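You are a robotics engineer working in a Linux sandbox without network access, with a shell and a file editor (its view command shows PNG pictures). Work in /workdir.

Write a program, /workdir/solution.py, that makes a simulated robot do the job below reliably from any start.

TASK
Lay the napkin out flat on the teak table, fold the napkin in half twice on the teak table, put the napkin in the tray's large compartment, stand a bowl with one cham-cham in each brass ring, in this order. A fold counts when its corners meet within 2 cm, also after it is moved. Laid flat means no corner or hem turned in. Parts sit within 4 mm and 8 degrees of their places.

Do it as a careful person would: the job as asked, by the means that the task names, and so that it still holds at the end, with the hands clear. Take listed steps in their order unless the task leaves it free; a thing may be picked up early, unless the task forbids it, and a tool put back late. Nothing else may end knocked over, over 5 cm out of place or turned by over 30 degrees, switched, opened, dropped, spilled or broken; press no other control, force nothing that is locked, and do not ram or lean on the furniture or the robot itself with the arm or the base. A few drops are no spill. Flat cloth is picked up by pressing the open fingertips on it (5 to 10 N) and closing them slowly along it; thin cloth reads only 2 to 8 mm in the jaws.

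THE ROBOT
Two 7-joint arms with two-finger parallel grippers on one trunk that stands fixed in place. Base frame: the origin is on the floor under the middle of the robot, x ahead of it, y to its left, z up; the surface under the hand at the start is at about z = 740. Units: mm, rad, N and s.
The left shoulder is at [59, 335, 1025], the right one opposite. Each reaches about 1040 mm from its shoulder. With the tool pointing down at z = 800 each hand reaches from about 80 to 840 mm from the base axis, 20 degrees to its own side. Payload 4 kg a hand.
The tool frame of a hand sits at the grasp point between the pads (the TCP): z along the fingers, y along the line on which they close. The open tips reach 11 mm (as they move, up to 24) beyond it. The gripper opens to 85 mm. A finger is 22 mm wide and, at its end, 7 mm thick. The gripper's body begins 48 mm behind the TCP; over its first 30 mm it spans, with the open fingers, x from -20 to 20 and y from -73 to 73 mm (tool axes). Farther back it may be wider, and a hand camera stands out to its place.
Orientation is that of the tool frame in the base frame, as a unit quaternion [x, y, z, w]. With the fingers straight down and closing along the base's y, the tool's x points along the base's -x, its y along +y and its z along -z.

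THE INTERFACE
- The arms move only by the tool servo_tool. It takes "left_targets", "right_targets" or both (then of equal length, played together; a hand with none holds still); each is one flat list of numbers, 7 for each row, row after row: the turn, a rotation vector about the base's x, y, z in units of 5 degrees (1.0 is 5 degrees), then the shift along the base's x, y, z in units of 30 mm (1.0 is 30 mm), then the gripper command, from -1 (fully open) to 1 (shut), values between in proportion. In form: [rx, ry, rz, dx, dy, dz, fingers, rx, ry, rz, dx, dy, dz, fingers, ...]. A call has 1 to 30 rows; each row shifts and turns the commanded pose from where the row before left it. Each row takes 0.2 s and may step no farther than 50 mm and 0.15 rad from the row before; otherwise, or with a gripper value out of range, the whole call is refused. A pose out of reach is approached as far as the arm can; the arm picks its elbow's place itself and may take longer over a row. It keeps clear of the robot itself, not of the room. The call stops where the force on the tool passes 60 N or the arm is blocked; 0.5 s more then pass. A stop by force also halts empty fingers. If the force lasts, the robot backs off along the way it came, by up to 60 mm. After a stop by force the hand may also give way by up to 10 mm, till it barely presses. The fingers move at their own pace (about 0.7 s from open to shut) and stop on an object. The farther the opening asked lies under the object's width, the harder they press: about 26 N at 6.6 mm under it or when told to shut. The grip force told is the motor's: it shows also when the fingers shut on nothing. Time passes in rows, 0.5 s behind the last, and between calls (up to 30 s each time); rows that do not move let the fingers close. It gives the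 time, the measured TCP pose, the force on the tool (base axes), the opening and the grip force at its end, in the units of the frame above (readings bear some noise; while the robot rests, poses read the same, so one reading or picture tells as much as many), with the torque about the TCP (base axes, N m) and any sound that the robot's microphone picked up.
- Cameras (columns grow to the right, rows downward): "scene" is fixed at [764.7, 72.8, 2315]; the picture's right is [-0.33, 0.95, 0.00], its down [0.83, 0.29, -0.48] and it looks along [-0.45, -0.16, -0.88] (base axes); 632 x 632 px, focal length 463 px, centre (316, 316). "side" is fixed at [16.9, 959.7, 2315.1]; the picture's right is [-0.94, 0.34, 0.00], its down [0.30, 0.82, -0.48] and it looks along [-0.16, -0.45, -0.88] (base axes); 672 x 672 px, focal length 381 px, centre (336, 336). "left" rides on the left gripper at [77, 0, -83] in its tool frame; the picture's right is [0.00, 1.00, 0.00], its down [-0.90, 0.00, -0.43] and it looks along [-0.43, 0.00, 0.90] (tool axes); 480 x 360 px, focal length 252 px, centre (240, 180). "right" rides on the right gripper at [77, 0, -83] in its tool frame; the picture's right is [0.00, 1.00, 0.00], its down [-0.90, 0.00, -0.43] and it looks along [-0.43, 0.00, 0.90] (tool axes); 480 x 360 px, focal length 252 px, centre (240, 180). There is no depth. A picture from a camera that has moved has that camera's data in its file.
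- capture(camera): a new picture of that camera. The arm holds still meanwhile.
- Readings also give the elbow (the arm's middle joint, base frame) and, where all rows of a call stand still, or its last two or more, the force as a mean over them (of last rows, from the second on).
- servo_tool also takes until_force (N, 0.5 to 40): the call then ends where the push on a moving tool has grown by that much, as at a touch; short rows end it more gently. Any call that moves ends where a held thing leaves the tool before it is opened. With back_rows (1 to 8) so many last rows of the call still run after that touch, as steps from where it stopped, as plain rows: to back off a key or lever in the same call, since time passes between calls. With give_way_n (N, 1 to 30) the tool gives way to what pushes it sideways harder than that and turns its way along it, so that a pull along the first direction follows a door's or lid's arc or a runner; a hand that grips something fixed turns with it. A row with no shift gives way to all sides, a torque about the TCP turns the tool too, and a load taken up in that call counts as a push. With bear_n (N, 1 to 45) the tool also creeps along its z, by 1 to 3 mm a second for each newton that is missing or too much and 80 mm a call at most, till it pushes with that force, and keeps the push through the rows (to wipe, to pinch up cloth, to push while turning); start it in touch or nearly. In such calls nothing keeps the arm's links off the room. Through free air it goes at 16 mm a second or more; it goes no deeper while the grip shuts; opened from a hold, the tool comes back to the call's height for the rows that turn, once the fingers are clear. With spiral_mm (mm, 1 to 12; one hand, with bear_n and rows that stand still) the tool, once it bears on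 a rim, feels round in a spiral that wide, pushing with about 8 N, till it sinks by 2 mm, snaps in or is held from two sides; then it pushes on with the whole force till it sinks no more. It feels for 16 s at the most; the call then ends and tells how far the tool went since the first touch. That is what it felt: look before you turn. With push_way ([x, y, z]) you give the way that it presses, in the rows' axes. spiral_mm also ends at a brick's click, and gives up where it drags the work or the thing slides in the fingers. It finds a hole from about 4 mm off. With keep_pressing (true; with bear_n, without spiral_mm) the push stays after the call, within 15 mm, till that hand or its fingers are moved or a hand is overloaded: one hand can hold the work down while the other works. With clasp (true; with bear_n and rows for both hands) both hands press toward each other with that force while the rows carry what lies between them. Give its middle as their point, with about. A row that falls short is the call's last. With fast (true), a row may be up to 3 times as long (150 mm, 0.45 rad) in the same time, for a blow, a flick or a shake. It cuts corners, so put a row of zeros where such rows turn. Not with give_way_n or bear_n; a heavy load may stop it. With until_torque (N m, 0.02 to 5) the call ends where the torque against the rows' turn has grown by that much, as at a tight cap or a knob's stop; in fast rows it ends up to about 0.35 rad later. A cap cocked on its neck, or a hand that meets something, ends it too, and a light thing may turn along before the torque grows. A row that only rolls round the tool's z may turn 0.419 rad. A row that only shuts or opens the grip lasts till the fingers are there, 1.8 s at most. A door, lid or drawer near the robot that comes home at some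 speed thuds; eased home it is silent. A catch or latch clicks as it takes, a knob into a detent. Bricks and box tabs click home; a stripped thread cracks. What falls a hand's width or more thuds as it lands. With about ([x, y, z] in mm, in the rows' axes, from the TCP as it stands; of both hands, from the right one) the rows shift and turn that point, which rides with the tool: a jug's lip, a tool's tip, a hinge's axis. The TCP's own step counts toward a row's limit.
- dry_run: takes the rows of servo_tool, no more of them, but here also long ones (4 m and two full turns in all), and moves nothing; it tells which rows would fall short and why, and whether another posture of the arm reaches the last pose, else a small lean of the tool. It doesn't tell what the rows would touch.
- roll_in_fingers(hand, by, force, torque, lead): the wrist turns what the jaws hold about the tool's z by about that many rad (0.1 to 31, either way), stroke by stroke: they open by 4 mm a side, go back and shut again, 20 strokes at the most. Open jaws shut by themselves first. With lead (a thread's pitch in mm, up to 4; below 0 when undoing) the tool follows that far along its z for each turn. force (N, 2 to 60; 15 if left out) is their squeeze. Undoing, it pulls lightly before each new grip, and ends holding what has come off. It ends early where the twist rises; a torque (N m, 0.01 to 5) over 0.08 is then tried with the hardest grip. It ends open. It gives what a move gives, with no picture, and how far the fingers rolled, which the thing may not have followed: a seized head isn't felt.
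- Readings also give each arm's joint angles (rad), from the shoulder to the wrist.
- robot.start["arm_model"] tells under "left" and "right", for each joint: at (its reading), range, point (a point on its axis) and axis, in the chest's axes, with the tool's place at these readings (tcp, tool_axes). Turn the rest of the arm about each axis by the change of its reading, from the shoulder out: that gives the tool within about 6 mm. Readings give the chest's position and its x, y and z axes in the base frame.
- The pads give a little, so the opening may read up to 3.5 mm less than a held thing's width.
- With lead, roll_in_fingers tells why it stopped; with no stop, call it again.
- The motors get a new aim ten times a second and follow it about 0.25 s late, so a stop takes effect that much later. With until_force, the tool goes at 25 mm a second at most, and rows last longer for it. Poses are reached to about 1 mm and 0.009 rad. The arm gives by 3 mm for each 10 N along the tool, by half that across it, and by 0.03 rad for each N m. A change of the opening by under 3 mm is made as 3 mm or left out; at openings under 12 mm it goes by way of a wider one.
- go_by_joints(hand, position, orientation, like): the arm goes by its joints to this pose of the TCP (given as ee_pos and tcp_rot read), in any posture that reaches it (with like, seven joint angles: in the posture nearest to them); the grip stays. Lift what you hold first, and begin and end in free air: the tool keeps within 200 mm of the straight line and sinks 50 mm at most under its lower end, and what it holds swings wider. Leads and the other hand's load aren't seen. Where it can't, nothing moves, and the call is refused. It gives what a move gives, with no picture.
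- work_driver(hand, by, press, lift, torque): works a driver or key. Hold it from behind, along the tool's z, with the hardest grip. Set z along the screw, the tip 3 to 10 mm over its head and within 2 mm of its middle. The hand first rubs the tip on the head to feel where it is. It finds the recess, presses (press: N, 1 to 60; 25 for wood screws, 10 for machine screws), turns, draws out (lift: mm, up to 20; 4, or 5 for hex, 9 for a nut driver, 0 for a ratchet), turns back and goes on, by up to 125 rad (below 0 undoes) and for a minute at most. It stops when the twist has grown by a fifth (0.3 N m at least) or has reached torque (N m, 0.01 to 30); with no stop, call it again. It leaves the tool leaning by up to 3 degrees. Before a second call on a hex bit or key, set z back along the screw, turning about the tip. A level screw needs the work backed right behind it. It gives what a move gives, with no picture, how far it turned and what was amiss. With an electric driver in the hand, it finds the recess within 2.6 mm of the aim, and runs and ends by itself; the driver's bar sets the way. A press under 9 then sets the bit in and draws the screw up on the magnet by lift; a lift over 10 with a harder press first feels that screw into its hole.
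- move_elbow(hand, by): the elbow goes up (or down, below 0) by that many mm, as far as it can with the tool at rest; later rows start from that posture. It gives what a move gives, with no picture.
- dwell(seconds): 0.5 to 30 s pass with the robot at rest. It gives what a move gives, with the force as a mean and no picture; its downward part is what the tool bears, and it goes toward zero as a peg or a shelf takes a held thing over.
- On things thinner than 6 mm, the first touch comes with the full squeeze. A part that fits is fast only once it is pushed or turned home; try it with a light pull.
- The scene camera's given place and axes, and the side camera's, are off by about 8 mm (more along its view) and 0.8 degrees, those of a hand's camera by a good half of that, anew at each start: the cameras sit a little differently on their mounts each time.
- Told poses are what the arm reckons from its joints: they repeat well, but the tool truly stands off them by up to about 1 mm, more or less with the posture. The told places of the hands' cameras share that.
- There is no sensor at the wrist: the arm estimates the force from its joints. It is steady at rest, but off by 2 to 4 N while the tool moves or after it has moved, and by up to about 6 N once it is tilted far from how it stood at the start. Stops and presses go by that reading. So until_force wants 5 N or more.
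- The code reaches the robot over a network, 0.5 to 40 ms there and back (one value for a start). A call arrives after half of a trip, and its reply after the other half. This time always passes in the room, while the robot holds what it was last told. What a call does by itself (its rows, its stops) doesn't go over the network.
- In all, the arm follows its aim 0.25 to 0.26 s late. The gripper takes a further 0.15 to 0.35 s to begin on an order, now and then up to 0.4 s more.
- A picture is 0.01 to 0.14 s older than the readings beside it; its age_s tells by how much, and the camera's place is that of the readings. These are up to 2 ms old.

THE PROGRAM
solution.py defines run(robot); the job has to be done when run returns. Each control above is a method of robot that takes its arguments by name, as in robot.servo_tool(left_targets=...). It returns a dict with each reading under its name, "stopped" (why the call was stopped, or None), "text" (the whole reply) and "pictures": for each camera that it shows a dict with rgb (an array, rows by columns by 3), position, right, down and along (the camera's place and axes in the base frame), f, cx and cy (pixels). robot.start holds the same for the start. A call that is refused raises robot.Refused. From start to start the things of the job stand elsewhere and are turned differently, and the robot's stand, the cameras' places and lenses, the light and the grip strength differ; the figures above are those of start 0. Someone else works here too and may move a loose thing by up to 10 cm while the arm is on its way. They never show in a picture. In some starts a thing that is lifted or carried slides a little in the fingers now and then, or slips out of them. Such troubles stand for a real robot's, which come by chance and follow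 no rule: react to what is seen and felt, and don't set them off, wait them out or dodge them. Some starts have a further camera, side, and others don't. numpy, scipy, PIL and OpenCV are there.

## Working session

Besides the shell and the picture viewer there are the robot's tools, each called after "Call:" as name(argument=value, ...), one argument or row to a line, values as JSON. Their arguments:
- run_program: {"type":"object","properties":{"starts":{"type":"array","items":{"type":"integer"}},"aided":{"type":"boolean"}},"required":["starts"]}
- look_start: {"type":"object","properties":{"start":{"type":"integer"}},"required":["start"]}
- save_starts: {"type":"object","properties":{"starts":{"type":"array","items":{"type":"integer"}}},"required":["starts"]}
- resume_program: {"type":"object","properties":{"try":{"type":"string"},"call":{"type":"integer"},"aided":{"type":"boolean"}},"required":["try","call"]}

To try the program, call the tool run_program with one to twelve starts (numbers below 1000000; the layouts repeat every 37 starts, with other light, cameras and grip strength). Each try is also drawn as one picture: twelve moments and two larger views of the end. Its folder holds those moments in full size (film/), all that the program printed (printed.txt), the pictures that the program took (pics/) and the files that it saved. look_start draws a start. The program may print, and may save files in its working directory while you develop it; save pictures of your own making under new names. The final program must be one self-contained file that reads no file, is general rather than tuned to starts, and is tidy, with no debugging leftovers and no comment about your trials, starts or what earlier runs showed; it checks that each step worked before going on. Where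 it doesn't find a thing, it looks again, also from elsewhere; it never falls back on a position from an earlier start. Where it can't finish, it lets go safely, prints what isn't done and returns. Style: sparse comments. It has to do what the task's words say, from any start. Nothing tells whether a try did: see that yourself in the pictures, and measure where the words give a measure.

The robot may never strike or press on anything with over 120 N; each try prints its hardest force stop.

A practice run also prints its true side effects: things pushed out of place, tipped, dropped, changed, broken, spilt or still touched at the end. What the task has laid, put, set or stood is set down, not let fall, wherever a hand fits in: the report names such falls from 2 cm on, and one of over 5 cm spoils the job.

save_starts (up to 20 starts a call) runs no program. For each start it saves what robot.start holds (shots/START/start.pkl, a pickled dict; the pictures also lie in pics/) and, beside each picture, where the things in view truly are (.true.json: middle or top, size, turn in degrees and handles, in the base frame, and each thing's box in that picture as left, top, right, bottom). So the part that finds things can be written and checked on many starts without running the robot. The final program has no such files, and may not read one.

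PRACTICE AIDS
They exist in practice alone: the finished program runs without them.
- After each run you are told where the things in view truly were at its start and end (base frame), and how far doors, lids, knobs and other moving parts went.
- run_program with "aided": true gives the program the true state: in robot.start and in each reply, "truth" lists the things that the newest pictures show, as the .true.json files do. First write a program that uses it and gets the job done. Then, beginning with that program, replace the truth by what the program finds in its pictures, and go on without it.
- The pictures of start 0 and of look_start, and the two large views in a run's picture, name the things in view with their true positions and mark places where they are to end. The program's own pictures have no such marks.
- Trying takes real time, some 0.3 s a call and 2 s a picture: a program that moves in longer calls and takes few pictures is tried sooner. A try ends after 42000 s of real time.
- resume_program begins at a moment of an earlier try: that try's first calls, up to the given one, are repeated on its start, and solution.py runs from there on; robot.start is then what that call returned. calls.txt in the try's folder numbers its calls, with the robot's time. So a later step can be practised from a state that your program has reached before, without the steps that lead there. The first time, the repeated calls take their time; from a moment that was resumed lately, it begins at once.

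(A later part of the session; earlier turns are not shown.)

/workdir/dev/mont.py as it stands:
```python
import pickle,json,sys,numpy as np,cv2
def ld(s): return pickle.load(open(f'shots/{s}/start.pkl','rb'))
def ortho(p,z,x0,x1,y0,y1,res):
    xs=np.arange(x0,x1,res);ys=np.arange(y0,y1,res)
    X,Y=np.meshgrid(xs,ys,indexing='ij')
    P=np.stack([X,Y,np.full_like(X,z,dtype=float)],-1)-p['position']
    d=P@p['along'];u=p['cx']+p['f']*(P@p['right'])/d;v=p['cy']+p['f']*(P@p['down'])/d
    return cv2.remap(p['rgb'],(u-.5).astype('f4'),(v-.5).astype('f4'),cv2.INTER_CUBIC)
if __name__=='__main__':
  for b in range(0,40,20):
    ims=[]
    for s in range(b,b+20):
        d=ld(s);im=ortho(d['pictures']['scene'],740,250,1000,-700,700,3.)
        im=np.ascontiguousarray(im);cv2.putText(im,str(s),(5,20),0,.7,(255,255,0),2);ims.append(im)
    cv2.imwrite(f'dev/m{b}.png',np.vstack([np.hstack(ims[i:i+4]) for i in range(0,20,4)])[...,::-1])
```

View /workdir/dev/m0.png

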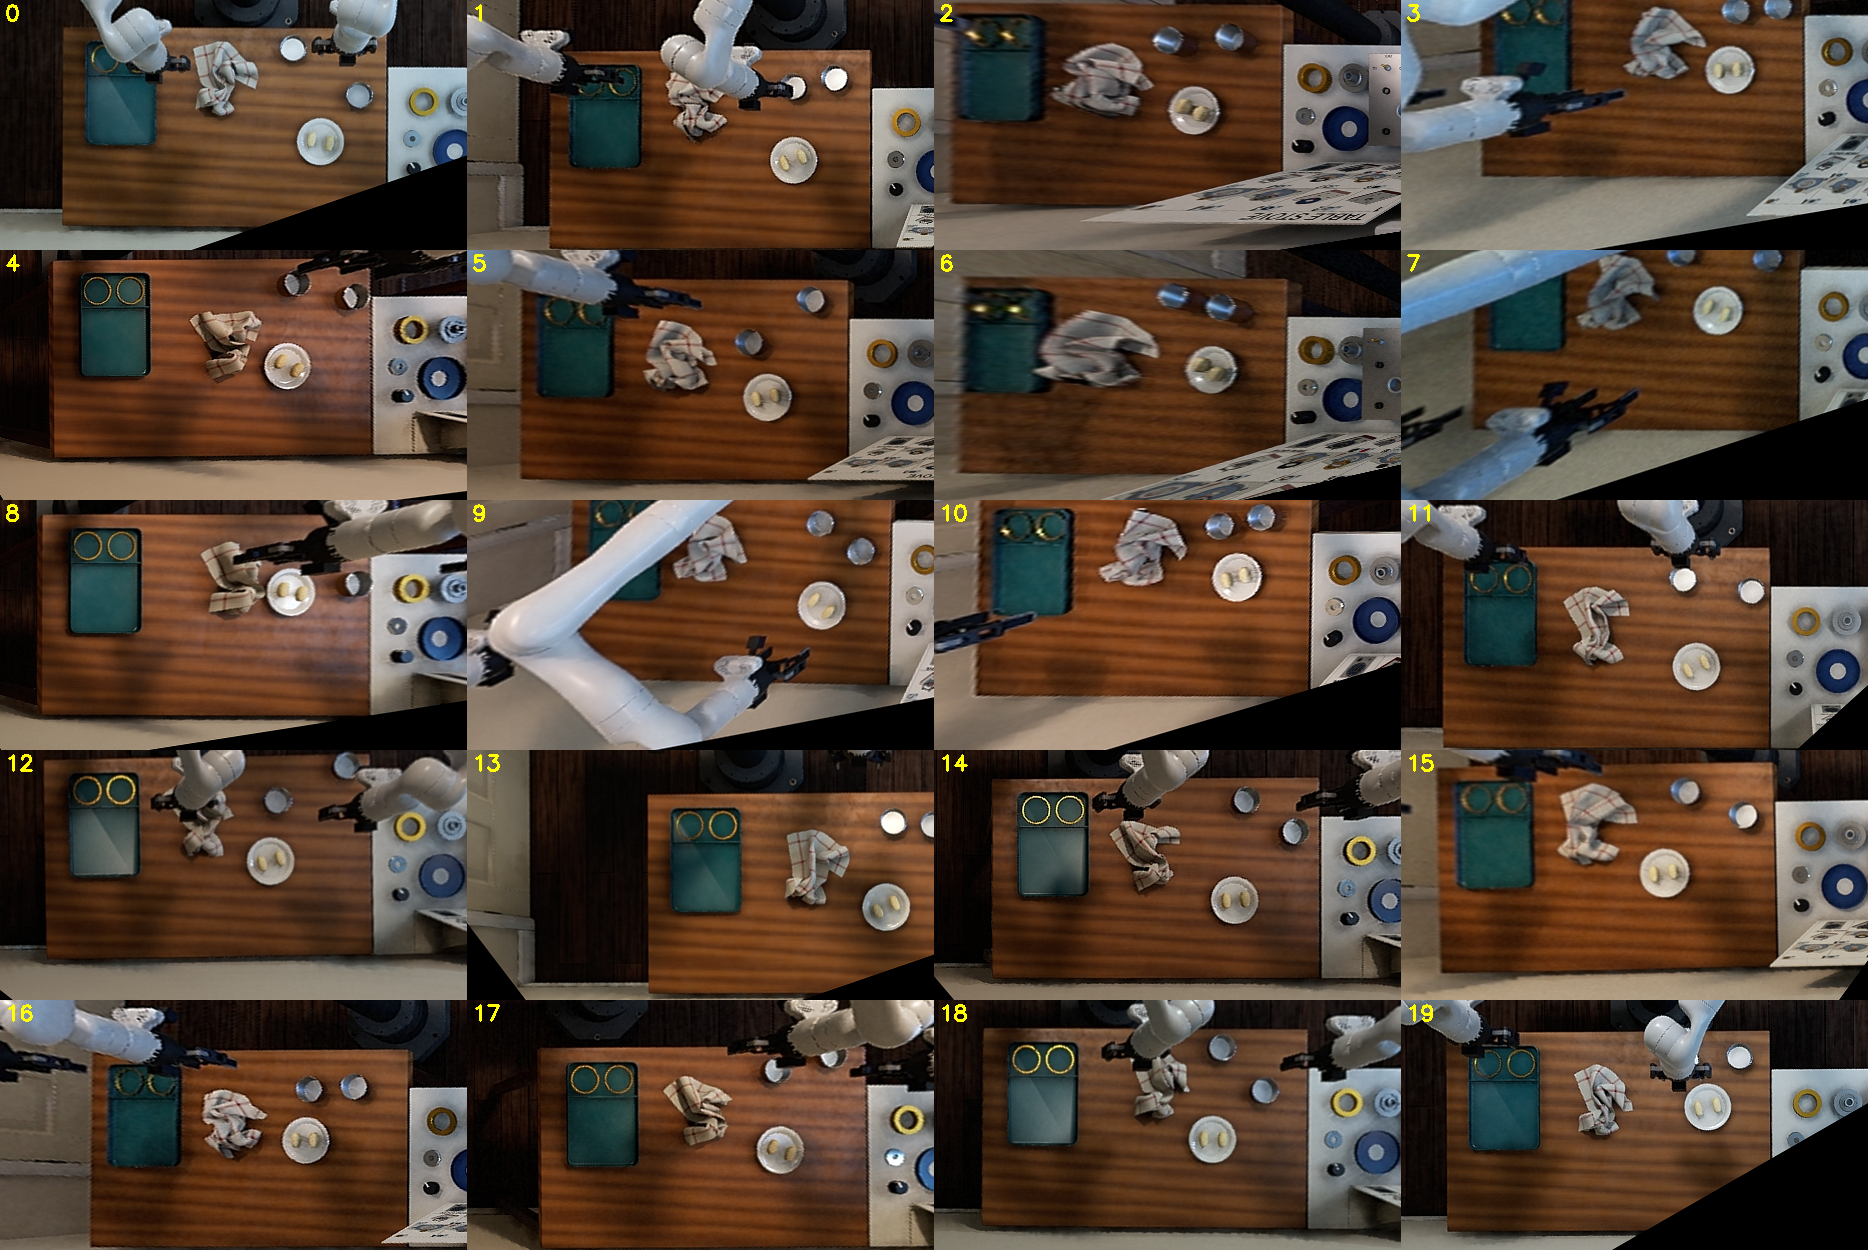

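View /workdir/dev/m20.png

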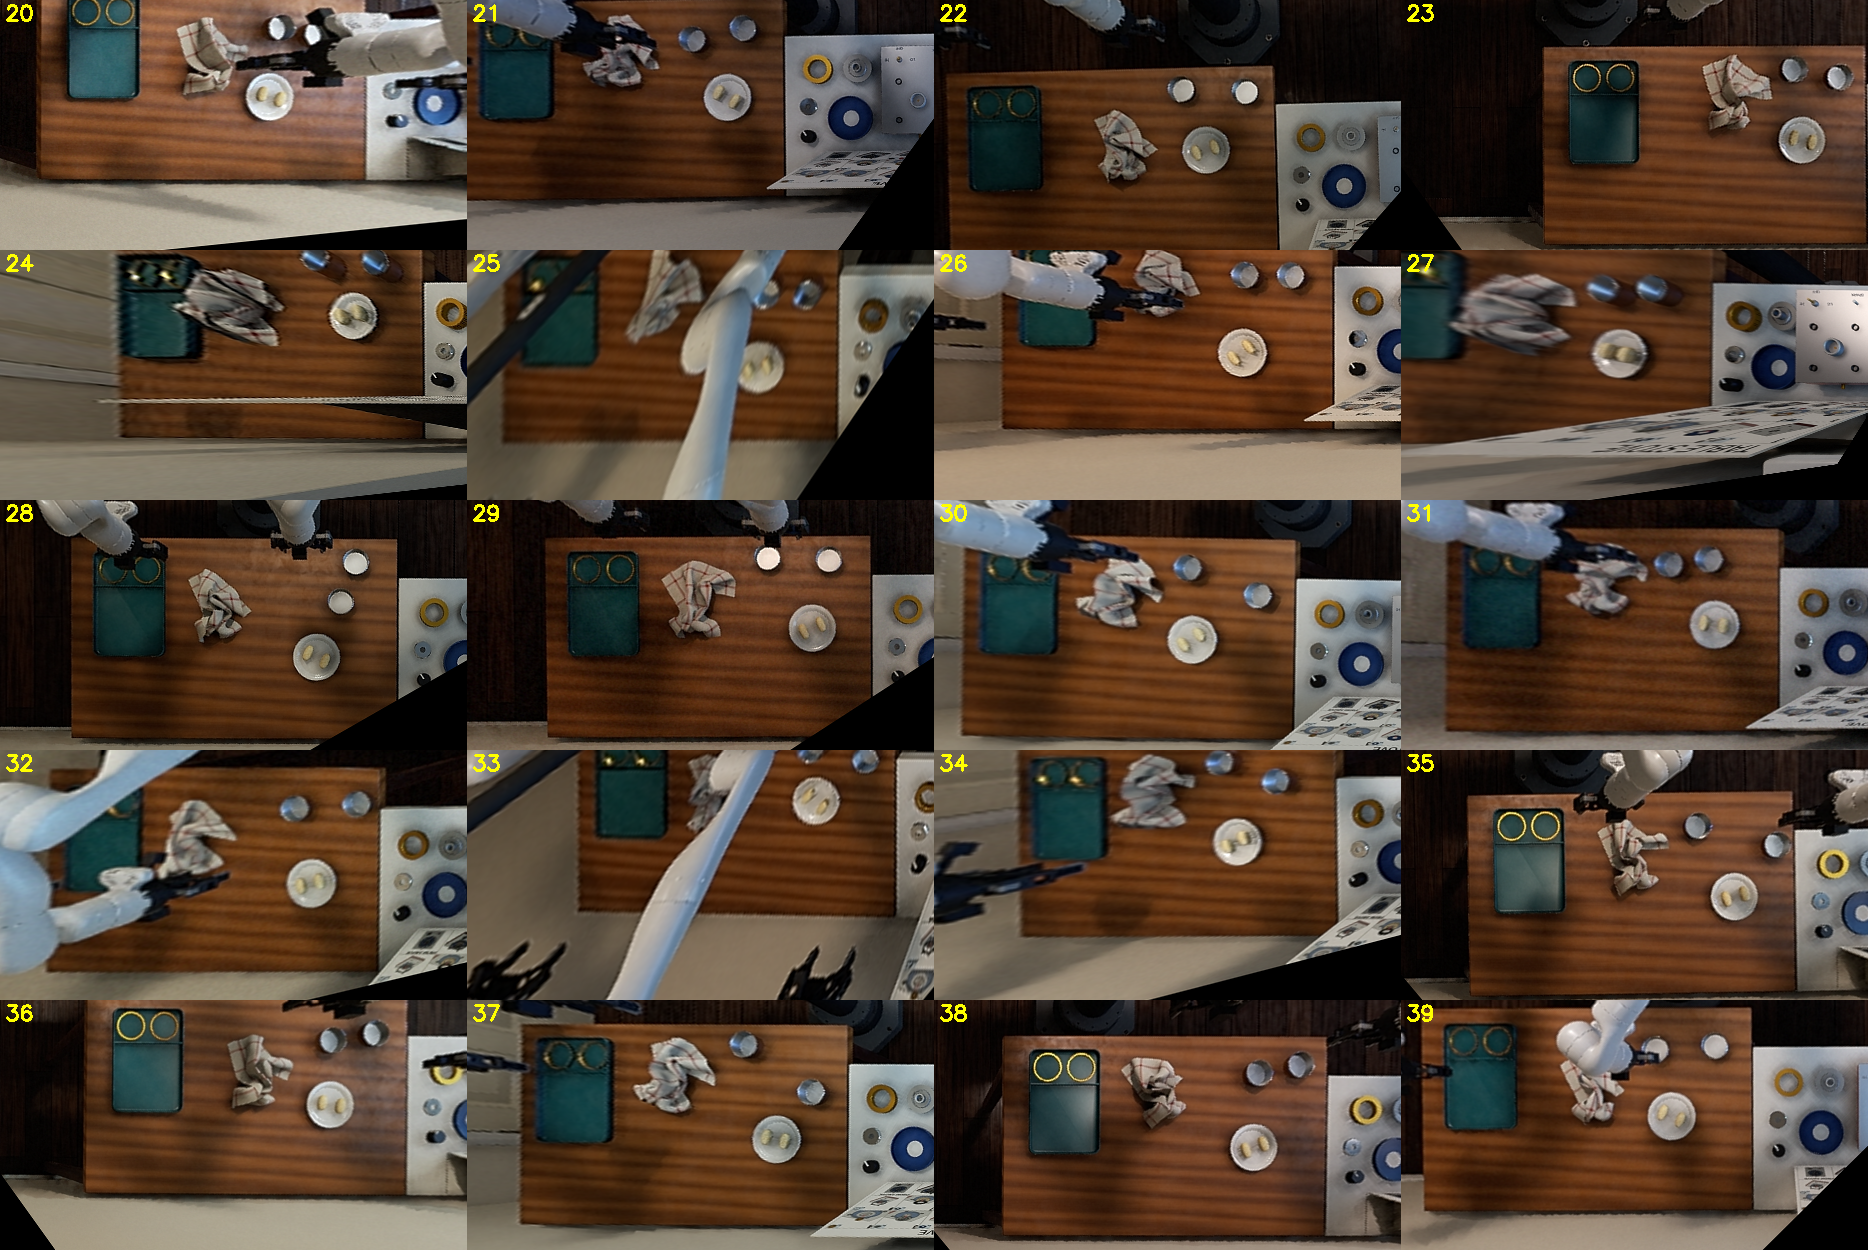

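```bash
cd /workdir; python3 - <<'E'
import json,pickle,glob,numpy as np
for s in range(38):
    T={}
    for f in glob.glob(f'shots/{s}/pics/*.true.json'):
        for t in json.load(open(f))['things']:
            T[(t['name'],tuple(t.get('centre',t.get('top'))))]=t
    g=lambda n:[t for t in T.values() if t['name']==n]
    tr=g('teal tray')[0]; o=np.array(tr['centre'][:2])+[100,308]
    r=lambda t:(np.array(t['centre'][:2])-o).astype(int).tolist()
    print(s,'tab',o,tr['yaw'],'nap',r(g('napkin')[0]),'pl',r(g('sweets plate')[0]),'bw',[r(b) for b in g('steel katori bowl')],[ (np.array(c[:2])-o).astype(int).tolist() for c in g('napkin')[0]['own_corners']])
E
python3 - <<'E'
import sys;sys.path.insert(0,'dev')
from mont import *
ims=[]
for s in range(12):
    d=ld(s);T=json.load(open(f'shots/{s}/pics/000_scene.true.json'))['things']
    n=[t for t in T if t['name']=='napkin'][0];c=n['centre']
    p=min((d['pictures'][h] for h in('left','right')),key=lambda p:abs(p['position'][1]-c[1]))
    im=np.ascontiguousarray(ortho(p,745,c[0]-160,c[0]+160,c[1]-160,c[1]+160,.75))
    for k,q in enumerate(n['own_corners']):
        cv2.circle(im,(int((q[1]-c[1]+160)/.75),int((q[0]-c[0]+160)/.75)),4,(0,255,0),1)
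    ims.append(im)
cv2.imwrite('dev/n.png',np.vstack([np.hstack(ims[i:i+4]) for i in range(0,12,4)])[...,::-1])
E
```

```text
0 tab [633. -42.] -90.0 nap [-130, -12] pl [42, 289] bw [[-95, 402], [-233, 205]] [[-53, -86], [-64, 20], [-116, 93], [-236, -94]]
1 tab [683.   8.] -90.0 nap [-125, -36] pl [34, 260] bw [[-208, 386], [-183, 263]] [[-22, -41], [-92, 46], [-173, 50], [-198, -135]]
2 tab [ 583. -142.] -90.0 nap [-50, 22] pl [19, 253] bw [[-185, 382], [-175, 209]] [[47, -2], [-20, 69], [-55, 112], [-131, -78]]
3 tab [483.   8.] -90.0 nap [-88, 82] pl [-25, 279] bw [[-215, 439], [-204, 316]] [[-1, 25], [-44, 124], [-91, 197], [-193, 5]]
4 tab [583. -42.] -90.0 nap [-36, 29] pl [28, 215] bw [[-176, 406], [-217, 229]] [[65, -5], [10, 81], [-49, 125], [-114, -71]]
5 tab [633. -42.] -90.0 nap [-49, 1] pl [53, 259] bw [[-233, 399], [-107, 219]] [[37, -56], [-12, 50], [-46, 98], [-143, -83]]
6 tab [ 633. -142.] -90.0 nap [-54, 2] pl [-18, 296] bw [[-195, 359], [-227, 222]] [[36, -52], [-11, 41], [-54, 104], [-150, -88]]
7 tab [483.   8.] -90.0 nap [-106, -37] pl [-67, 257] bw [[-228, 414], [-241, 162]] [[-24, -104], [-57, -4], [-86, 81], [-212, -109]]
8 tab [583. -92.] -90.0 nap [-90, 73] pl [-67, 239] bw [[-227, 391], [-91, 419]] [[-9, 9], [-39, 103], [-90, 160], [-181, -15]]
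9 tab [483.  58.] -90.0 nap [-94, -48] pl [60, 292] bw [[-107, 414], [-185, 292]] [[-25, -114], [-21, -8], [-61, 54], [-208, -106]]
10 tab [533. -42.] -90.0 nap [-128, 22] pl [-57, 287] bw [[-236, 371], [-210, 253]] [[-49, -55], [-68, 50], [-104, 113], [-253, -21]]
11 tab [683. -92.] -90.0 nap [-55, -21] pl [56, 273] bw [[-166, 436], [-201, 236]] [[51, -40], [31, 53], [-95, 71], [-136, -127]]
12 tab [583. -92.] -90.0 nap [-103, -22] pl [17, 183] bw [[-258, 405], [-160, 202]] [[-6, -44], [-5, 45], [-122, 78], [-190, -128]]Traceback (most recent call last):
  File "<stdin>", line 10, in <module>
IndexError: list index out of range
```

View /workdir/dev/n.png

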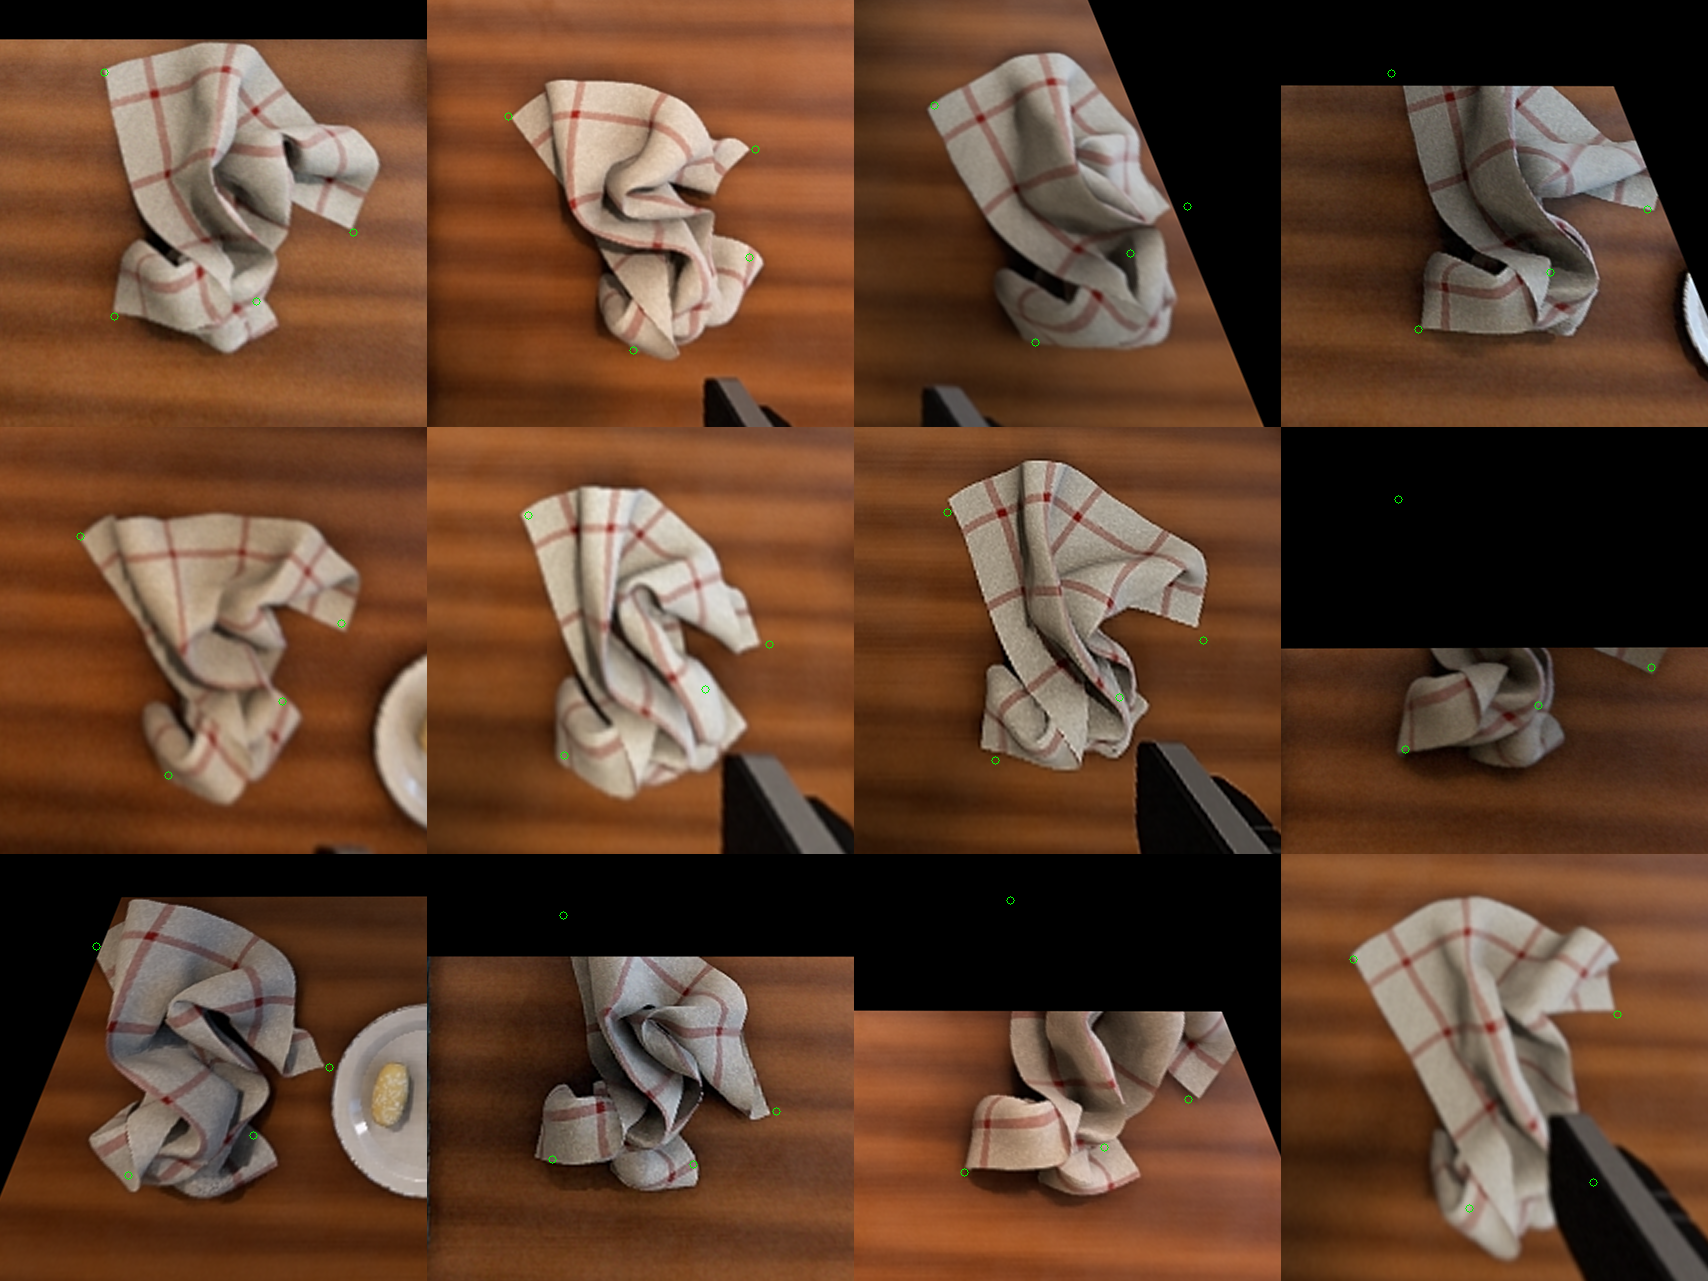

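```bash
cd /workdir; python3 - <<'E'
import json,pickle,glob,numpy as np
for s in range(13,40):
    T={}
    for f in glob.glob(f'shots/{s}/pics/*.true.json'):
        for t in json.load(open(f))['things']:
            T[(t['name'],tuple(t.get('centre',t.get('top'))))]=t
    g=lambda n:[t for t in T.values() if t['name']==n]
    if g('teal tray'):
        tr=g('teal tray')[0]; o=np.array(tr['centre'][:2])+[100,308];yw=tr['yaw']
    else:
        tr=g("tray's large compartment")[0];o=np.array(tr['top'][:2])+[49,308];yw=tr['yaw']
    r=lambda t:(np.array(t['centre'][:2])-o).astype(int).tolist()
    print(s,'tab',o,yw,'nap',[r(b) for b in g('napkin')],'pl',[r(b) for b in g('sweets plate')],'bw',[r(b) for b in g('steel katori bowl')])
E
```

```text
13 tab [683. 308.] -90.0 nap [[-59, 6]] pl [] bw [[-196, 368], [-206, 250]]
14 tab [633. -42.] -90.0 nap [[-62, -29]] pl [[67, 228]] bw [[-133, 397], [-226, 256]]
15 tab [583. -42.] -90.0 nap [[-109, -34]] pl [[21, 176]] bw [[-140, 413], [-211, 250]]
16 tab [683.   8.] -90.0 nap [[-71, -34]] pl [[-23, 187]] bw [[-181, 343], [-173, 209]]
17 tab [683.   8.] -90.0 nap [[-101, -15]] pl [[10, 218]] bw [[-270, 365], [-226, 202]]
18 tab [633. -92.] -90.0 nap [[-118, 34]] pl [[34, 199]] bw [[-111, 346], [-237, 219]]
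19 tab [633. -92.] -90.0 nap [[-74, -17]] pl [[-69, 300]] bw [[-217, 395], [-212, 238]]
20 tab [483. -92.] -90.0 nap [[-49, 0]] pl [[51, 187]] bw [[-133, 312], [-152, 206]]
21 tab [ 533. -242.] -90.0 nap [[-123, 14]] pl [[2, 327]] bw [[-198, 385], [-169, 235]]
22 tab [ 733. -142.] -90.0 nap [[-47, 38]] pl [[-49, 285]] bw [[-218, 409], [-229, 222]]
23 tab [683. 208.] -90.0 nap [[-134, 72]] pl [[-14, 286]] bw [[-200, 391], [-225, 256]]
24 tab [533.  58.] -90.0 nap [[-92, -30]] pl [[-70, 298]] bw [[-213, 398], [-227, 221]]
25 tab [483. -42.] -90.0 nap [[-146, -4]] pl [[63, 269]] bw [[-165, 415], [-168, 297]]
26 tab [483.   8.] -90.0 nap [[-120, -7]] pl [[74, 232]] bw [[-149, 385], [-149, 252]]
27 tab [ 533. -242.] -90.0 nap [[-67, 5]] pl [[34, 253]] bw [[-143, 374], [-141, 241]]
28 tab [683.   8.] -90.0 nap [[-80, -49]] pl [[56, 248]] bw [[-107, 319], [-224, 363]]
29 tab [683.   8.] -90.0 nap [[-95, -32]] pl [[-24, 313]] bw [[-224, 363], [-231, 183]]
30 tab [683. -92.] -90.0 nap [[-125, -10]] pl [[4, 198]] bw [[-129, 397], [-205, 194]]
31 tab [633. -42.] -90.0 nap [[-135, -10]] pl [[-14, 310]] bw [[-203, 306], [-188, 191]]
32 tab [583. -42.] -90.0 nap [[-82, -39]] pl [[32, 302]] bw [[-203, 444], [-191, 265]]
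33 tab [483.  58.] -90.0 nap [[-88, -46]] pl [[-66, 256]] bw [[-205, 416], [-233, 251]]
34 tab [533.   8.] -90.0 nap [[-137, -38]] pl [[5, 204]] bw [[-180, 342], [-238, 175]]
35 tab [683.   8.] -90.0 nap [[-97, -11]] pl [[14, 300]] bw [[-135, 421], [-194, 188]]
36 tab [533.  58.] -90.0 nap [[-51, 11]] pl [[27, 244]] bw [[-184, 367], [-162, 237]]
37 tab [633. -42.] -90.0 nap [[-130, -12]] pl [[42, 289]] bw [[-95, 402], [-233, 206]]
38 tab [683.   8.] -90.0 nap [[-125, -36]] pl [[34, 260]] bw [[-208, 386], [-183, 263]]
39 tab [ 583. -142.] -90.0 nap [[-50, 22]] pl [[19, 253]] bw [[-185, 382], [-175, 209]]
```

```bash
cd /workdir; cat > dev/base0.py <<'E'
import time, pickle
import numpy as np, cv2
from scipy.spatial.transform import Rotation as Rot

DOWN = Rot.from_quat([0, 1, 0, 0])
def tool(yaw=0.0, lean=0.0, toward=None):
    r = Rot.from_euler('z', yaw, degrees=True) * DOWN
    if lean:
        a = np.radians(yaw if toward is None else toward)
        r = Rot.from_rotvec(np.radians(lean) * np.array([np.sin(a), -np.cos(a), 0])) * r
    return r

class Rig:
    def __init__(s, robot):
        s.r = robot; s.last = dict(robot.start); s.grip = {h: 1 - 2 * min(85, s.last[h + '_grip_width']) / 85 for h in ('left', 'right')}
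        for h in s.grip:
            if s.last[h + '_grip_force'] > 5: s.grip[h] = 1.
        s.n = 0
    def pos(s, h): return np.array(s.last[h + '_ee_pos'], float)
    def rot(s, h): return Rot.from_quat(s.last[h + '_tcp_rot'])
    def note(s, rep):
        s.last.update(rep); return rep
    def go(s, step=40., turn=.13, n=1, tail=0, kw={}, **goals):
        plan = {}
        for h, g in goals.items():
            p = s.pos(h) if g[0] is None else np.array(g[0], float)
            r = s.rot(h) if len(g) < 2 or g[1] is None else g[1]
            if len(g) > 2 and g[2] is not None: gr = 1 - 2 * g[2] / 85
            else: gr = s.grip[h]
            d = p - s.pos(h); w = (r * s.rot(h).inv()).as_rotvec()
            n = max(n, int(np.ceil(max(np.linalg.norm(d) / step, np.linalg.norm(w) / turn))))
            plan[h] = d, w, gr
        rows = {}
        for h, (d, w, gr) in plan.items():
            rows[h] = [[*(np.degrees(w) / 5 / n), *(d / 30 / n), s.grip[h] + (gr - s.grip[h]) * (i + 1) / n] for i in range(n)] + [[0] * 6 + [gr]] * tail
            s.grip[h] = gr
        for i in range(0, n + tail, 30):
            t = time.time()
            rep = s.note(s.r.servo_tool(**{h + '_targets': [float(x) for x in np.ravel(v[i:i + 30])] for h, v in rows.items()}, **kw))
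            print('go', n, f'{time.time()-t:.1f}s', rep['time'], rep['stopped'], {h: (rep[h + '_ee_pos'], rep[h + '_ft_force'], rep[h + '_grip_width'], rep[h + '_grip_force']) for h in goals}, list(rep.get('pictures', {})))
            if rep['stopped']: break
        return rep
    def look(s, cam, tag=''):
        t = time.time()
        rep = s.note(s.r.capture(camera=cam)); p = rep['pictures'][cam]
        pickle.dump(rep, open(f'cap_{s.n:03d}_{cam}{tag}.pkl', 'wb')); s.n += 1
        print('look', cam, f'{time.time()-t:.1f}s', [(t['own_corners'], t['lies_open']) for t in rep.get('truth', []) if t['name'] == 'napkin'])
        return p
    def truth(s, name): return [t for t in s.last['truth'] if t['name'] == name]
E
cat > dev/e1.py <<'E'
def run(robot):
    g = Rig(robot)
    print(type(robot.start['truth']), robot.start['truth'])
    nap = g.truth('napkin')[0]
    c = np.array(nap['own_corners'][3]); ctr = np.array(nap['centre'])
    rep = g.go(right=([ctr[0]+20, ctr[1]-30, 950], tool(0, -20)), left=([500, 300, 1000], tool(0)))
    print(rep['text']); print(rep.keys())
    g.look('right')
    d = (ctr - c)[:2]; d /= np.linalg.norm(d)
    yaw = np.degrees(np.arctan2(d[1], d[0]))
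    p = c[:2] + 20 * d
    g.go(right=([*p, 800], tool(yaw), 40))
    g.look('right')
    g.go(right=([*p, 768], tool(yaw), 40))
    rep = g.go(right=([*p, 745], tool(yaw), 40), step=3, kw=dict(until_force=6))
    print(rep['text'])
    g.look('right')
    rep = g.go(right=(None, None, 0), n=8, tail=2, kw=dict(bear_n=7))
    print(rep['text'])
    g.look('right')
    rep = g.go(right=([*p, 850], tool(yaw)), step=20)
    g.look('right')
    rep = g.go(right=([*(p+d*80), 1220], tool(yaw)), step=30)
    print(rep['text'])
    g.look('right'); g.look('left'); g.look('side')
    print(robot.dry_run(left_targets=[0,0,0,0,-25,0,-1]))
E
cat dev/base0.py dev/e1.py > solution.py
```

```text
(no output)
```

Call:
run_program(
  starts=[0],
  aided=true,
)

```text
start 0: the program ran to its end; ended at 15 s after 16 calls; force stops 0; side effects: none; picture: runs/003_start0/film.png
truly, at the start (base frame, mm): napkin middle [503.0, -54.0, 763.0], its own corners [[580.0, -128.0, 741.0], [569.0, -22.0, 741.0], [517.0, 51.0, 741.0], [397.0, -136.0, 741.0]], 28% lying open; teak table top [633.0, -42.0, 740.0], turned 90.0 degrees; tray's large compartment top [584.0, -350.0, 744.0], turned 90.0 degrees; steel katori bowl middle [538.0, 360.0, 754.0], turned -87.0 degrees; coconut cham-cham middle [681.0, 274.0, 755.0], turned 168.0 degrees; steel katori bowl middle [400.0, 163.0, 754.0], turned -167.0 degrees; coconut cham-cham middle [670.0, 220.0, 755.0], turned 168.0 degrees; teal tray middle [533.0, -350.0, 749.0], turned -90.0 degrees; sweets plate middle [675.0, 247.0, 748.0], turned 78.0 degrees; large brass crown middle [555.0, 555.0, 747.0], turned -90.0 degrees; chrome bezel middle [665.0, 522.0, 743.0], turned -90.0 degrees
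truly, at the end (base frame, mm): napkin middle [501.0, -56.0, 763.0], its own corners [[580.0, -128.0, 741.0], [569.0, -22.0, 741.0], [517.0, 51.0, 743.0], [400.0, -152.0, 741.0]], 30% lying open; teak table top [633.0, -42.0, 740.0], turned 90.0 degrees; tray's large compartment top [584.0, -350.0, 744.0], turned 90.0 degrees; steel katori bowl middle [538.0, 360.0, 754.0], turned -87.0 degrees; coconut cham-cham middle [681.0, 274.0, 755.0], turned 168.0 degrees; steel katori bowl middle [400.0, 163.0, 754.0], turned -167.0 degrees; coconut cham-cham middle [670.0, 220.0, 755.0], turned 168.0 degrees; sweets plate middle [675.0, 247.0, 748.0], turned 78.0 degrees; large brass crown middle [555.0, 555.0, 747.0], turned -90.0 degrees; chrome bezel middle [665.0, 522.0, 743.0], turned -90.0 degrees; stove knob middle [755.0, 525.0, 751.0], turned -55.0 degrees
283, 0.0]
chest position: [-0.0, -0.1, 1024.8]
chest axes: [[1.0, 0.0, 0.0], [0.0, 1.0, 0.0], [0.0, 0.0, 1.0]]
look right 0.9s [([[580.0, -128.0, 741.0], [569.0, -22.0, 741.0], [517.0, 51.0, 743.0], [400.0, -152.0, 741.0]], 0.3)]
look left 0.5s [([[580.0, -128.0, 741.0], [569.0, -22.0, 741.0], [517.0, 51.0, 743.0], [400.0, -152.0, 741.0]], 0.3)]
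look side 1.3s [([[580.0, -128.0, 741.0], [569.0, -22.0, 741.0], [517.0, 51.0, 743.0], [400.0, -152.0, 741.0]], 0.3)]
{'stopped': None, 'text': 'left hand would fall short: row 1 (row 1: the arm would meet the other arm; short by 466.0 mm and 0.0 rad; no clear posture reaches the last pose from here)', 'left hand would fall short': 'row 1 (row 1: the arm would meet the other arm; short by 466.0 mm and 0.0 rad; no clear posture reaches the last pose from here)', 'truth': [{'name': 'napkin', 'centre': [501.0, -56.0, 763.0], 'corners': [[424.0, 30.0, 744.0], [400.0, -152.0, 741.0], [580.0, -128.0, 741.0], [517.0, 51.0, 743.0]], 'top_z': 811.0, 'own_corners': [[580.0, -128.0, 741.0], [569.0, -22.0, 741.0], [517.0, 51.0, 743.0], [400.0, -152.0, 741.0]], 'lies_open': 0.3}, {'name': 'teak table', 'top': [633.0, -42.0, 740.0], 'size': [955.0, 580.0], 'yaw': 90.0}, {'name': "tray's large compartment", 'top': [584.0, -350.0, 744.0], 'size': [202.0, 200.0], 'yaw': 90.0}, {'name': 'steel katori bowl', 'centre': [538.0, 360.0, 754.0], 'size': [76.0, 74.0, 28.0], 'yaw': -87.0, 'tilt': 0, 'foot_top_z': [740.0, 768.0]}, {'name': 'coconut cham-cham', 'centre': [681.0, 274.0, 755.0], 'size': [46.0, 24.0, 20.0], 'yaw': 168.0, 'tilt': 0, 'foot_top_z': [745.0, 765.0]}, {'name': 'steel katori bowl', 'centre': [400.0, 163.0, 754.0], 'size': [76.0, 74.0, 28.0], 'yaw': -167.0, 'tilt': 0, 'foot_top_z': [740.0, 768.0]}, {'name': 'coconut cham-cham', 'centre': [670.0, 220.0, 755.0], 'size': [46.0, 24.0, 20.0], 'yaw': 168.0, 'tilt': 0, 'foot_top_z': [745.0, 765.0]}, {'name': 'sweets plate', 'centre': [675.0, 247.0, 748.0], 'size': [140.0, 140.0, 16.0], 'yaw': 78.0, 'tilt': 0, 'foot_top_z': [740.0, 756.0]}, {'name': 'large brass crown', 'centre': [555.0, 555.0, 747.0], 'size': [84.0, 84.0, 15.0], 'yaw':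 -90.0, 'tilt': 0, 'foot_top_z': [740.0, 755.0]}, {'name': 'chrome bezel', 'centre': [665.0, 522.0, 743.0], 'size': [52.0, 52.0, 7.0], 'yaw': -90.0, 'tilt': 0, 'foot_top_z': [740.0, 747.0]}, {'name': 'stove knob', 'centre': [755.0, 525.0, 751.0], 'size': [40.0, 40.0, 22.0], 'yaw': -55.0, 'tilt': 0, 'foot_top_z': [740.0, 762.0]}], 'pictures': {}}
```

```bash
cd /workdir; ls runs/003_start0 runs/003_start0/*/; cut -c1-420 runs/003_start0/printed.txt | grep -v -e chest -e elbow -e 'joint ang'; cat runs/003_start0/calls.txt | cut -c1-200
```

```text
runs/003_start0:
calls.txt
cap_000_right.pkl
cap_001_right.pkl
cap_002_right.pkl
cap_003_right.pkl
cap_004_right.pkl
cap_005_right.pkl
cap_006_left.pkl
cap_007_side.pkl
film
film.png
pics
printed.txt
solution.py

runs/003_start0/film/:
00_0s.png
01_0s.png
02_5s.png
03_5s.png
04_5s.png
05_5s.png
06_12s.png
07_12s.png
08_12s.png
09_12s.png
10_15s.png
11_15s.png

runs/003_start0/pics/:
000_left.json
000_left.png
000_right.json
000_right.png
000_scene.json
000_scene.png
000_side.json
000_side.png
002_right.json
002_right.png
004_right.json
004_right.png
008_right.json
008_right.png
010_right.json
010_right.png
013_right.json
013_right.png
015_right.json
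015_right.png
016_left.json
016_left.png
017_side.json
017_side.png
<class 'list'> [{'name': 'napkin', 'centre': [503.0, -54.0, 763.0], 'corners': [[439.0, 39.0, 753.0], [397.0, -136.0, 741.0], [580.0, -128.0, 741.0], [517.0, 51.0, 741.0]], 'top_z': 812.0, 'own_corners': [[580.0, -128.0, 741.0], [569.0, -22.0, 741.0], [517.0, 51.0, 741.0], [397.0, -136.0, 741.0]], 'lies_open': 0.28}, {'name': 'teak table', 'top': [633.0, -42.0, 740.0], 'size': [955.0, 580.0], 'yaw': 90.0}, {'name': "
go 4 3.8s 1.4 None {'right': ([523.1, -84.1, 949.6], [0.0, -0.1, 0.4], 85.2, 0.1), 'left': ([500.3, 300.2, 999.4], [-1.0, -0.6, 2.0], 85.2, 0.1)} []
time: 1.4
left_ee_pos: [500.3, 300.2, 999.4]
left_tcp_rot: [0.0, 1.0, 0.0, 0.0]
left_ft_force: [-1.0, -0.6, 2.0]
left_torque: [0.05, -0.04, -0.01]
left_grip_width: 85.2
left_grip_force: 0.1
right_ee_pos: [523.1, -84.1, 949.6]
right_tcp_rot: [0.002, 0.984, 0.0, -0.175]
right_ft_force: [0.0, -0.1, 0.4]
right_torque: [-0.09, -0.06, -0.08]
right_grip_width: 85.2
right_grip_force: 0.1
left joints allow a turn about the tool's z of: [1.047, -6.283]
right joints allow a turn about the tool's z of: [6.109, -0.698]
look right 0.8s [([[580.0, -128.0, 741.0], [569.0, -22.0, 741.0], [517.0, 51.0, 741.0], [397.0, -136.0, 741.0]], 0.28)]
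go 6 5.0s 3.2 None {'right': ([412.6, -124.3, 800.2], [-0.2, 0.9, -0.3], 40.4, 0.0)} []
look right 0.9s [([[580.0, -128.0, 741.0], [569.0, -22.0, 741.0], [517.0, 51.0, 741.0], [397.0, -136.0, 741.0]], 0.28)]
go 1 2.4s 3.9 None {'right': ([412.9, -123.2, 768.3], [0.2, 0.3, 0.7], 40.0, 0.2)} []
go 8 8.6s 5.2 stopped in row 4 (right hand): the force on the tool changed by as much as was asked; the commanded pose now lies on the row's line, as far along as the tool got {'right': ([413.0, -122.8, 764.0], [0.2, -0.4, 1.5], 40.4, 0.6)} []
time: 5.2
left_ee_pos: [500.2, 299.8, 999.7]
left_tcp_rot: [0.0, 1.0, 0.0, 0.0]
left_ft_force: [-0.8, -0.4, 1.3]
left_torque: [0.04, 0.03, 0.01]
left_grip_width: 85.2
left_grip_force: 0.0
right_ee_pos: [413.0, -122.8, 764.0]
right_tcp_rot: [-0.324, 0.946, 0.001, -0.001]
right_ft_force: [0.2, -0.4, 1.5]
right_torque: [0.02, -0.01, 0.02]
right_grip_width: 40.4
right_grip_force: 0.6
right joints allow a turn about the tool's z of: [6.283, -0.873]
stopped in row 4 (right hand): the force on the tool changed by as much as was asked; the commanded pose now lies on the row's line, as far along as the tool got
look right 1.3s [([[580.0, -128.0, 741.0], [569.0, -22.0, 741.0], [517.0, 51.0, 741.0], [397.0, -135.0, 741.0]], 0.28)]
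go 8 41.4s 10.1 None {'right': ([413.1, -122.3, 765.5], [0.1, 1.4, 6.4], 0.0, 20.9)} []
time: 10.1
left_ee_pos: [500.2, 299.9, 999.7]
left_tcp_rot: [0.0, 1.0, 0.0, 0.0]
left_ft_force: [-0.9, -0.5, 1.4]
left_mean force: [-0.87, -0.44, 1.41]
left_torque: [0.04, 0.01, 0.01]
left_grip_width: 85.2
left_grip_force: 0.0
right_ee_pos: [413.1, -122.3, 765.5]
right_tcp_rot: [-0.324, 0.946, 0.0, 0.002]
right_ft_force: [0.1, 1.4, 6.4]
right_mean force: [-0.02, 1.12, 7.11]
right_torque: [-0.01, -0.01, -0.1]
right_grip_width: 0.0
right_grip_force: 20.9
right joints allow a turn about the tool's z of: [6.283, -0.873]
look right 0.9s [([[580.0, -128.0, 741.0], [569.0, -22.0, 741.0], [516.0, 51.0, 743.0], [402.0, -144.0, 741.0]], 0.28)]
go 5 7.6s 11.6 None {'right': ([412.7, -124.6, 847.8], [-0.7, 0.1, -1.3], 0.0, 21.3)} []
look right 1.1s [([[580.0, -128.0, 741.0], [569.0, -22.0, 741.0], [517.0, 51.0, 743.0], [400.0, -152.0, 741.0]], 0.3)]
go 13 10.6s 15.2 None {'right': ([476.2, -76.1, 1218.5], [-0.1, -0.1, -1.2], 0.0, 21.7)} []
time: 15.2
left_ee_pos: [500.3, 299.8, 999.7]
left_tcp_rot: [0.0, 1.0, 0.0, 0.0]
left_ft_force: [-0.9, -0.4, 1.6]
left_torque: [0.04, -0.01, 0.01]
left_grip_width: 85.2
left_grip_force: 0.1
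right_ee_pos: [476.2, -76.1, 1218.5]
right_tcp_rot: [-0.322, 0.947, 0.0, -0.002]
right_ft_force: [-0.1, -0.1, -1.2]
right_torque: [-0.02, -0.08, -0.06]
right_grip_width: 0.0
right_grip_force: 21.7
right joints allow a turn about the tool's z of: [6.283, 0.0]
look right 0.9s [([[580.0, -128.0, 741.0], [569.0, -22.0, 741.0], [517.0, 51.0, 743.0], [400.0, -152.0, 741.0]], 0.3)]
look left 0.5s [([[580.0, -128.0, 741.0], [569.0, -22.0, 741.0], [517.0, 51.0, 743.0], [400.0, -152.0, 741.0]], 0.3)]
look side 1.3s [([[580.0, -128.0, 741.0], [569.0, -22.0, 741.0], [517.0, 51.0, 743.0], [400.0, -152.0, 741.0]], 0.3)]
{'stopped': None, 'text': 'left hand would fall short: row 1 (row 1: the arm would meet the other arm; short by 466.0 mm and 0.0 rad; no clear posture reaches the last pose from here)', 'left hand would fall short': 'row 1 (row 1: the arm would meet the other arm; short by 466.0 mm and 0.0 rad; no clear posture reaches the last pose from here)', 'truth': [{'name': 'napkin', 'centre': [501.0, -56.0, 763.0], 'corners':
1 1.4 s servo_tool
2 1.4 s capture
3 3.2 s servo_tool
4 3.2 s capture
5 3.9 s servo_tool
6 5.2 s servo_tool
7 5.2 s capture
8 10.1 s servo_tool
9 10.1 s capture
10 11.6 s servo_tool
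11 11.6 s capture
12 15.2 s servo_tool
13 15.2 s capture
14 15.2 s capture
15 15.3 s capture
16 15.3 s dry_run
```

View /workdir/runs/003_start0/film.png

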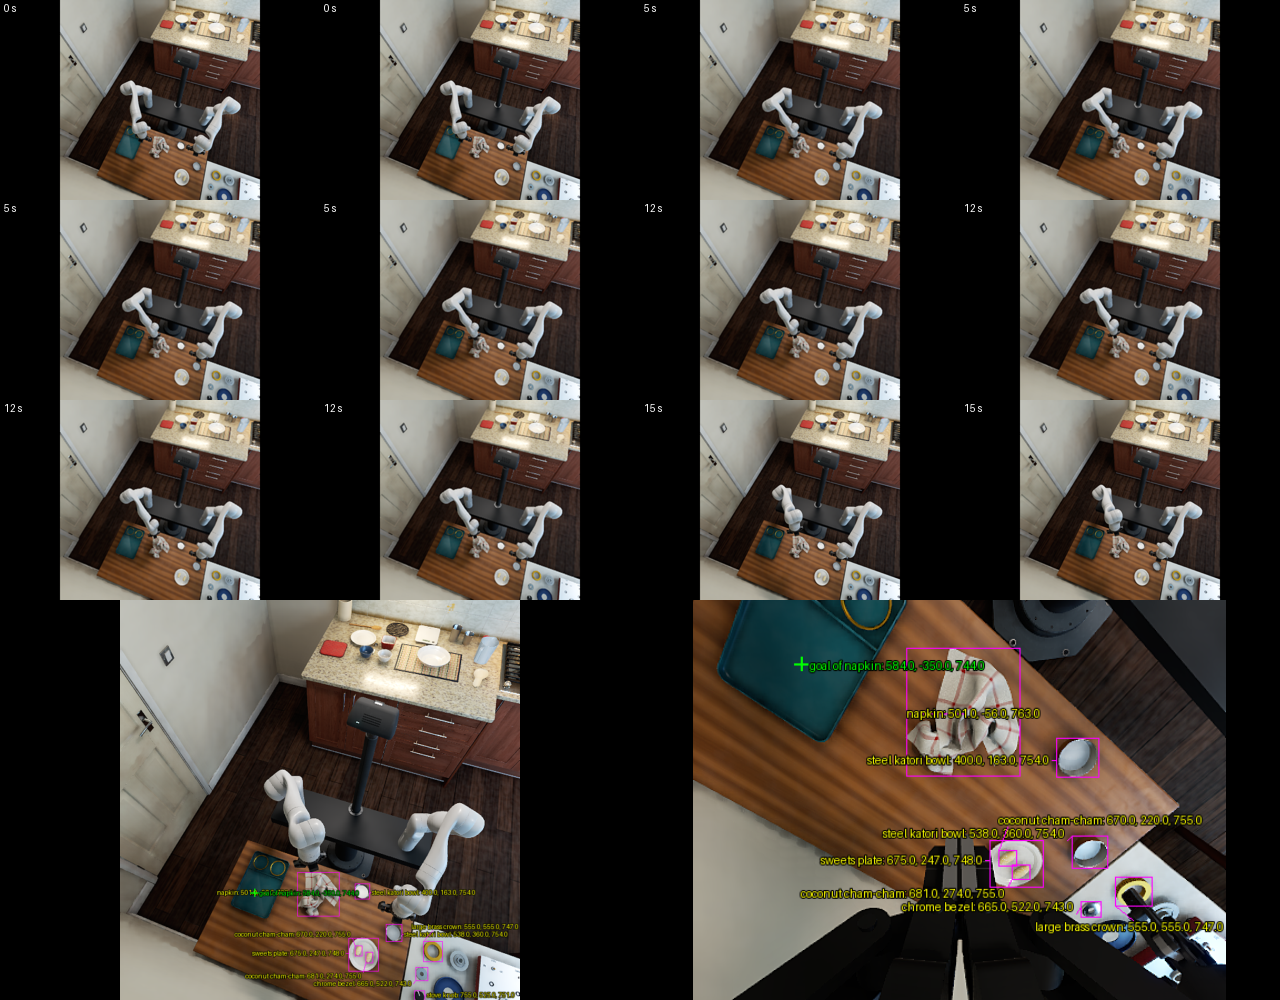

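```bash
cd /workdir; cat > dev/tile.py <<'E'
import sys,cv2,numpy as np,os
out=sys.argv[1];cols=int(sys.argv[2]);sc=float(sys.argv[3]);ims=[]
for f in sys.argv[4:]:
    im=cv2.imread(f);im=cv2.resize(im,(int(480*sc),int(360*sc)),interpolation=cv2.INTER_CUBIC if sc>1 else cv2.INTER_AREA) if im.shape[1]==480 else cv2.resize(im,(int(im.shape[1]*360*sc/im.shape[0]),int(360*sc)),interpolation=cv2.INTER_AREA)
    c=np.zeros((int(360*sc),int(480*sc),3),np.uint8);c[:,:min(im.shape[1],c.shape[1])]=im[:,:c.shape[1]]
    cv2.putText(c,os.path.basename(f)[:-4],(3,14),0,.5,(0,255,255),1);ims.append(c)
while len(ims)%cols: ims.append(np.zeros_like(ims[0]))
cv2.imwrite(out,np.vstack([np.hstack(ims[i:i+cols]) for i in range(0,len(ims),cols)]))
E
python3 dev/tile.py dev/t.png 3 1.1 runs/003_start0/pics/0{02,04,08,10,13,15}_right.png
```

```text
(no output)
```

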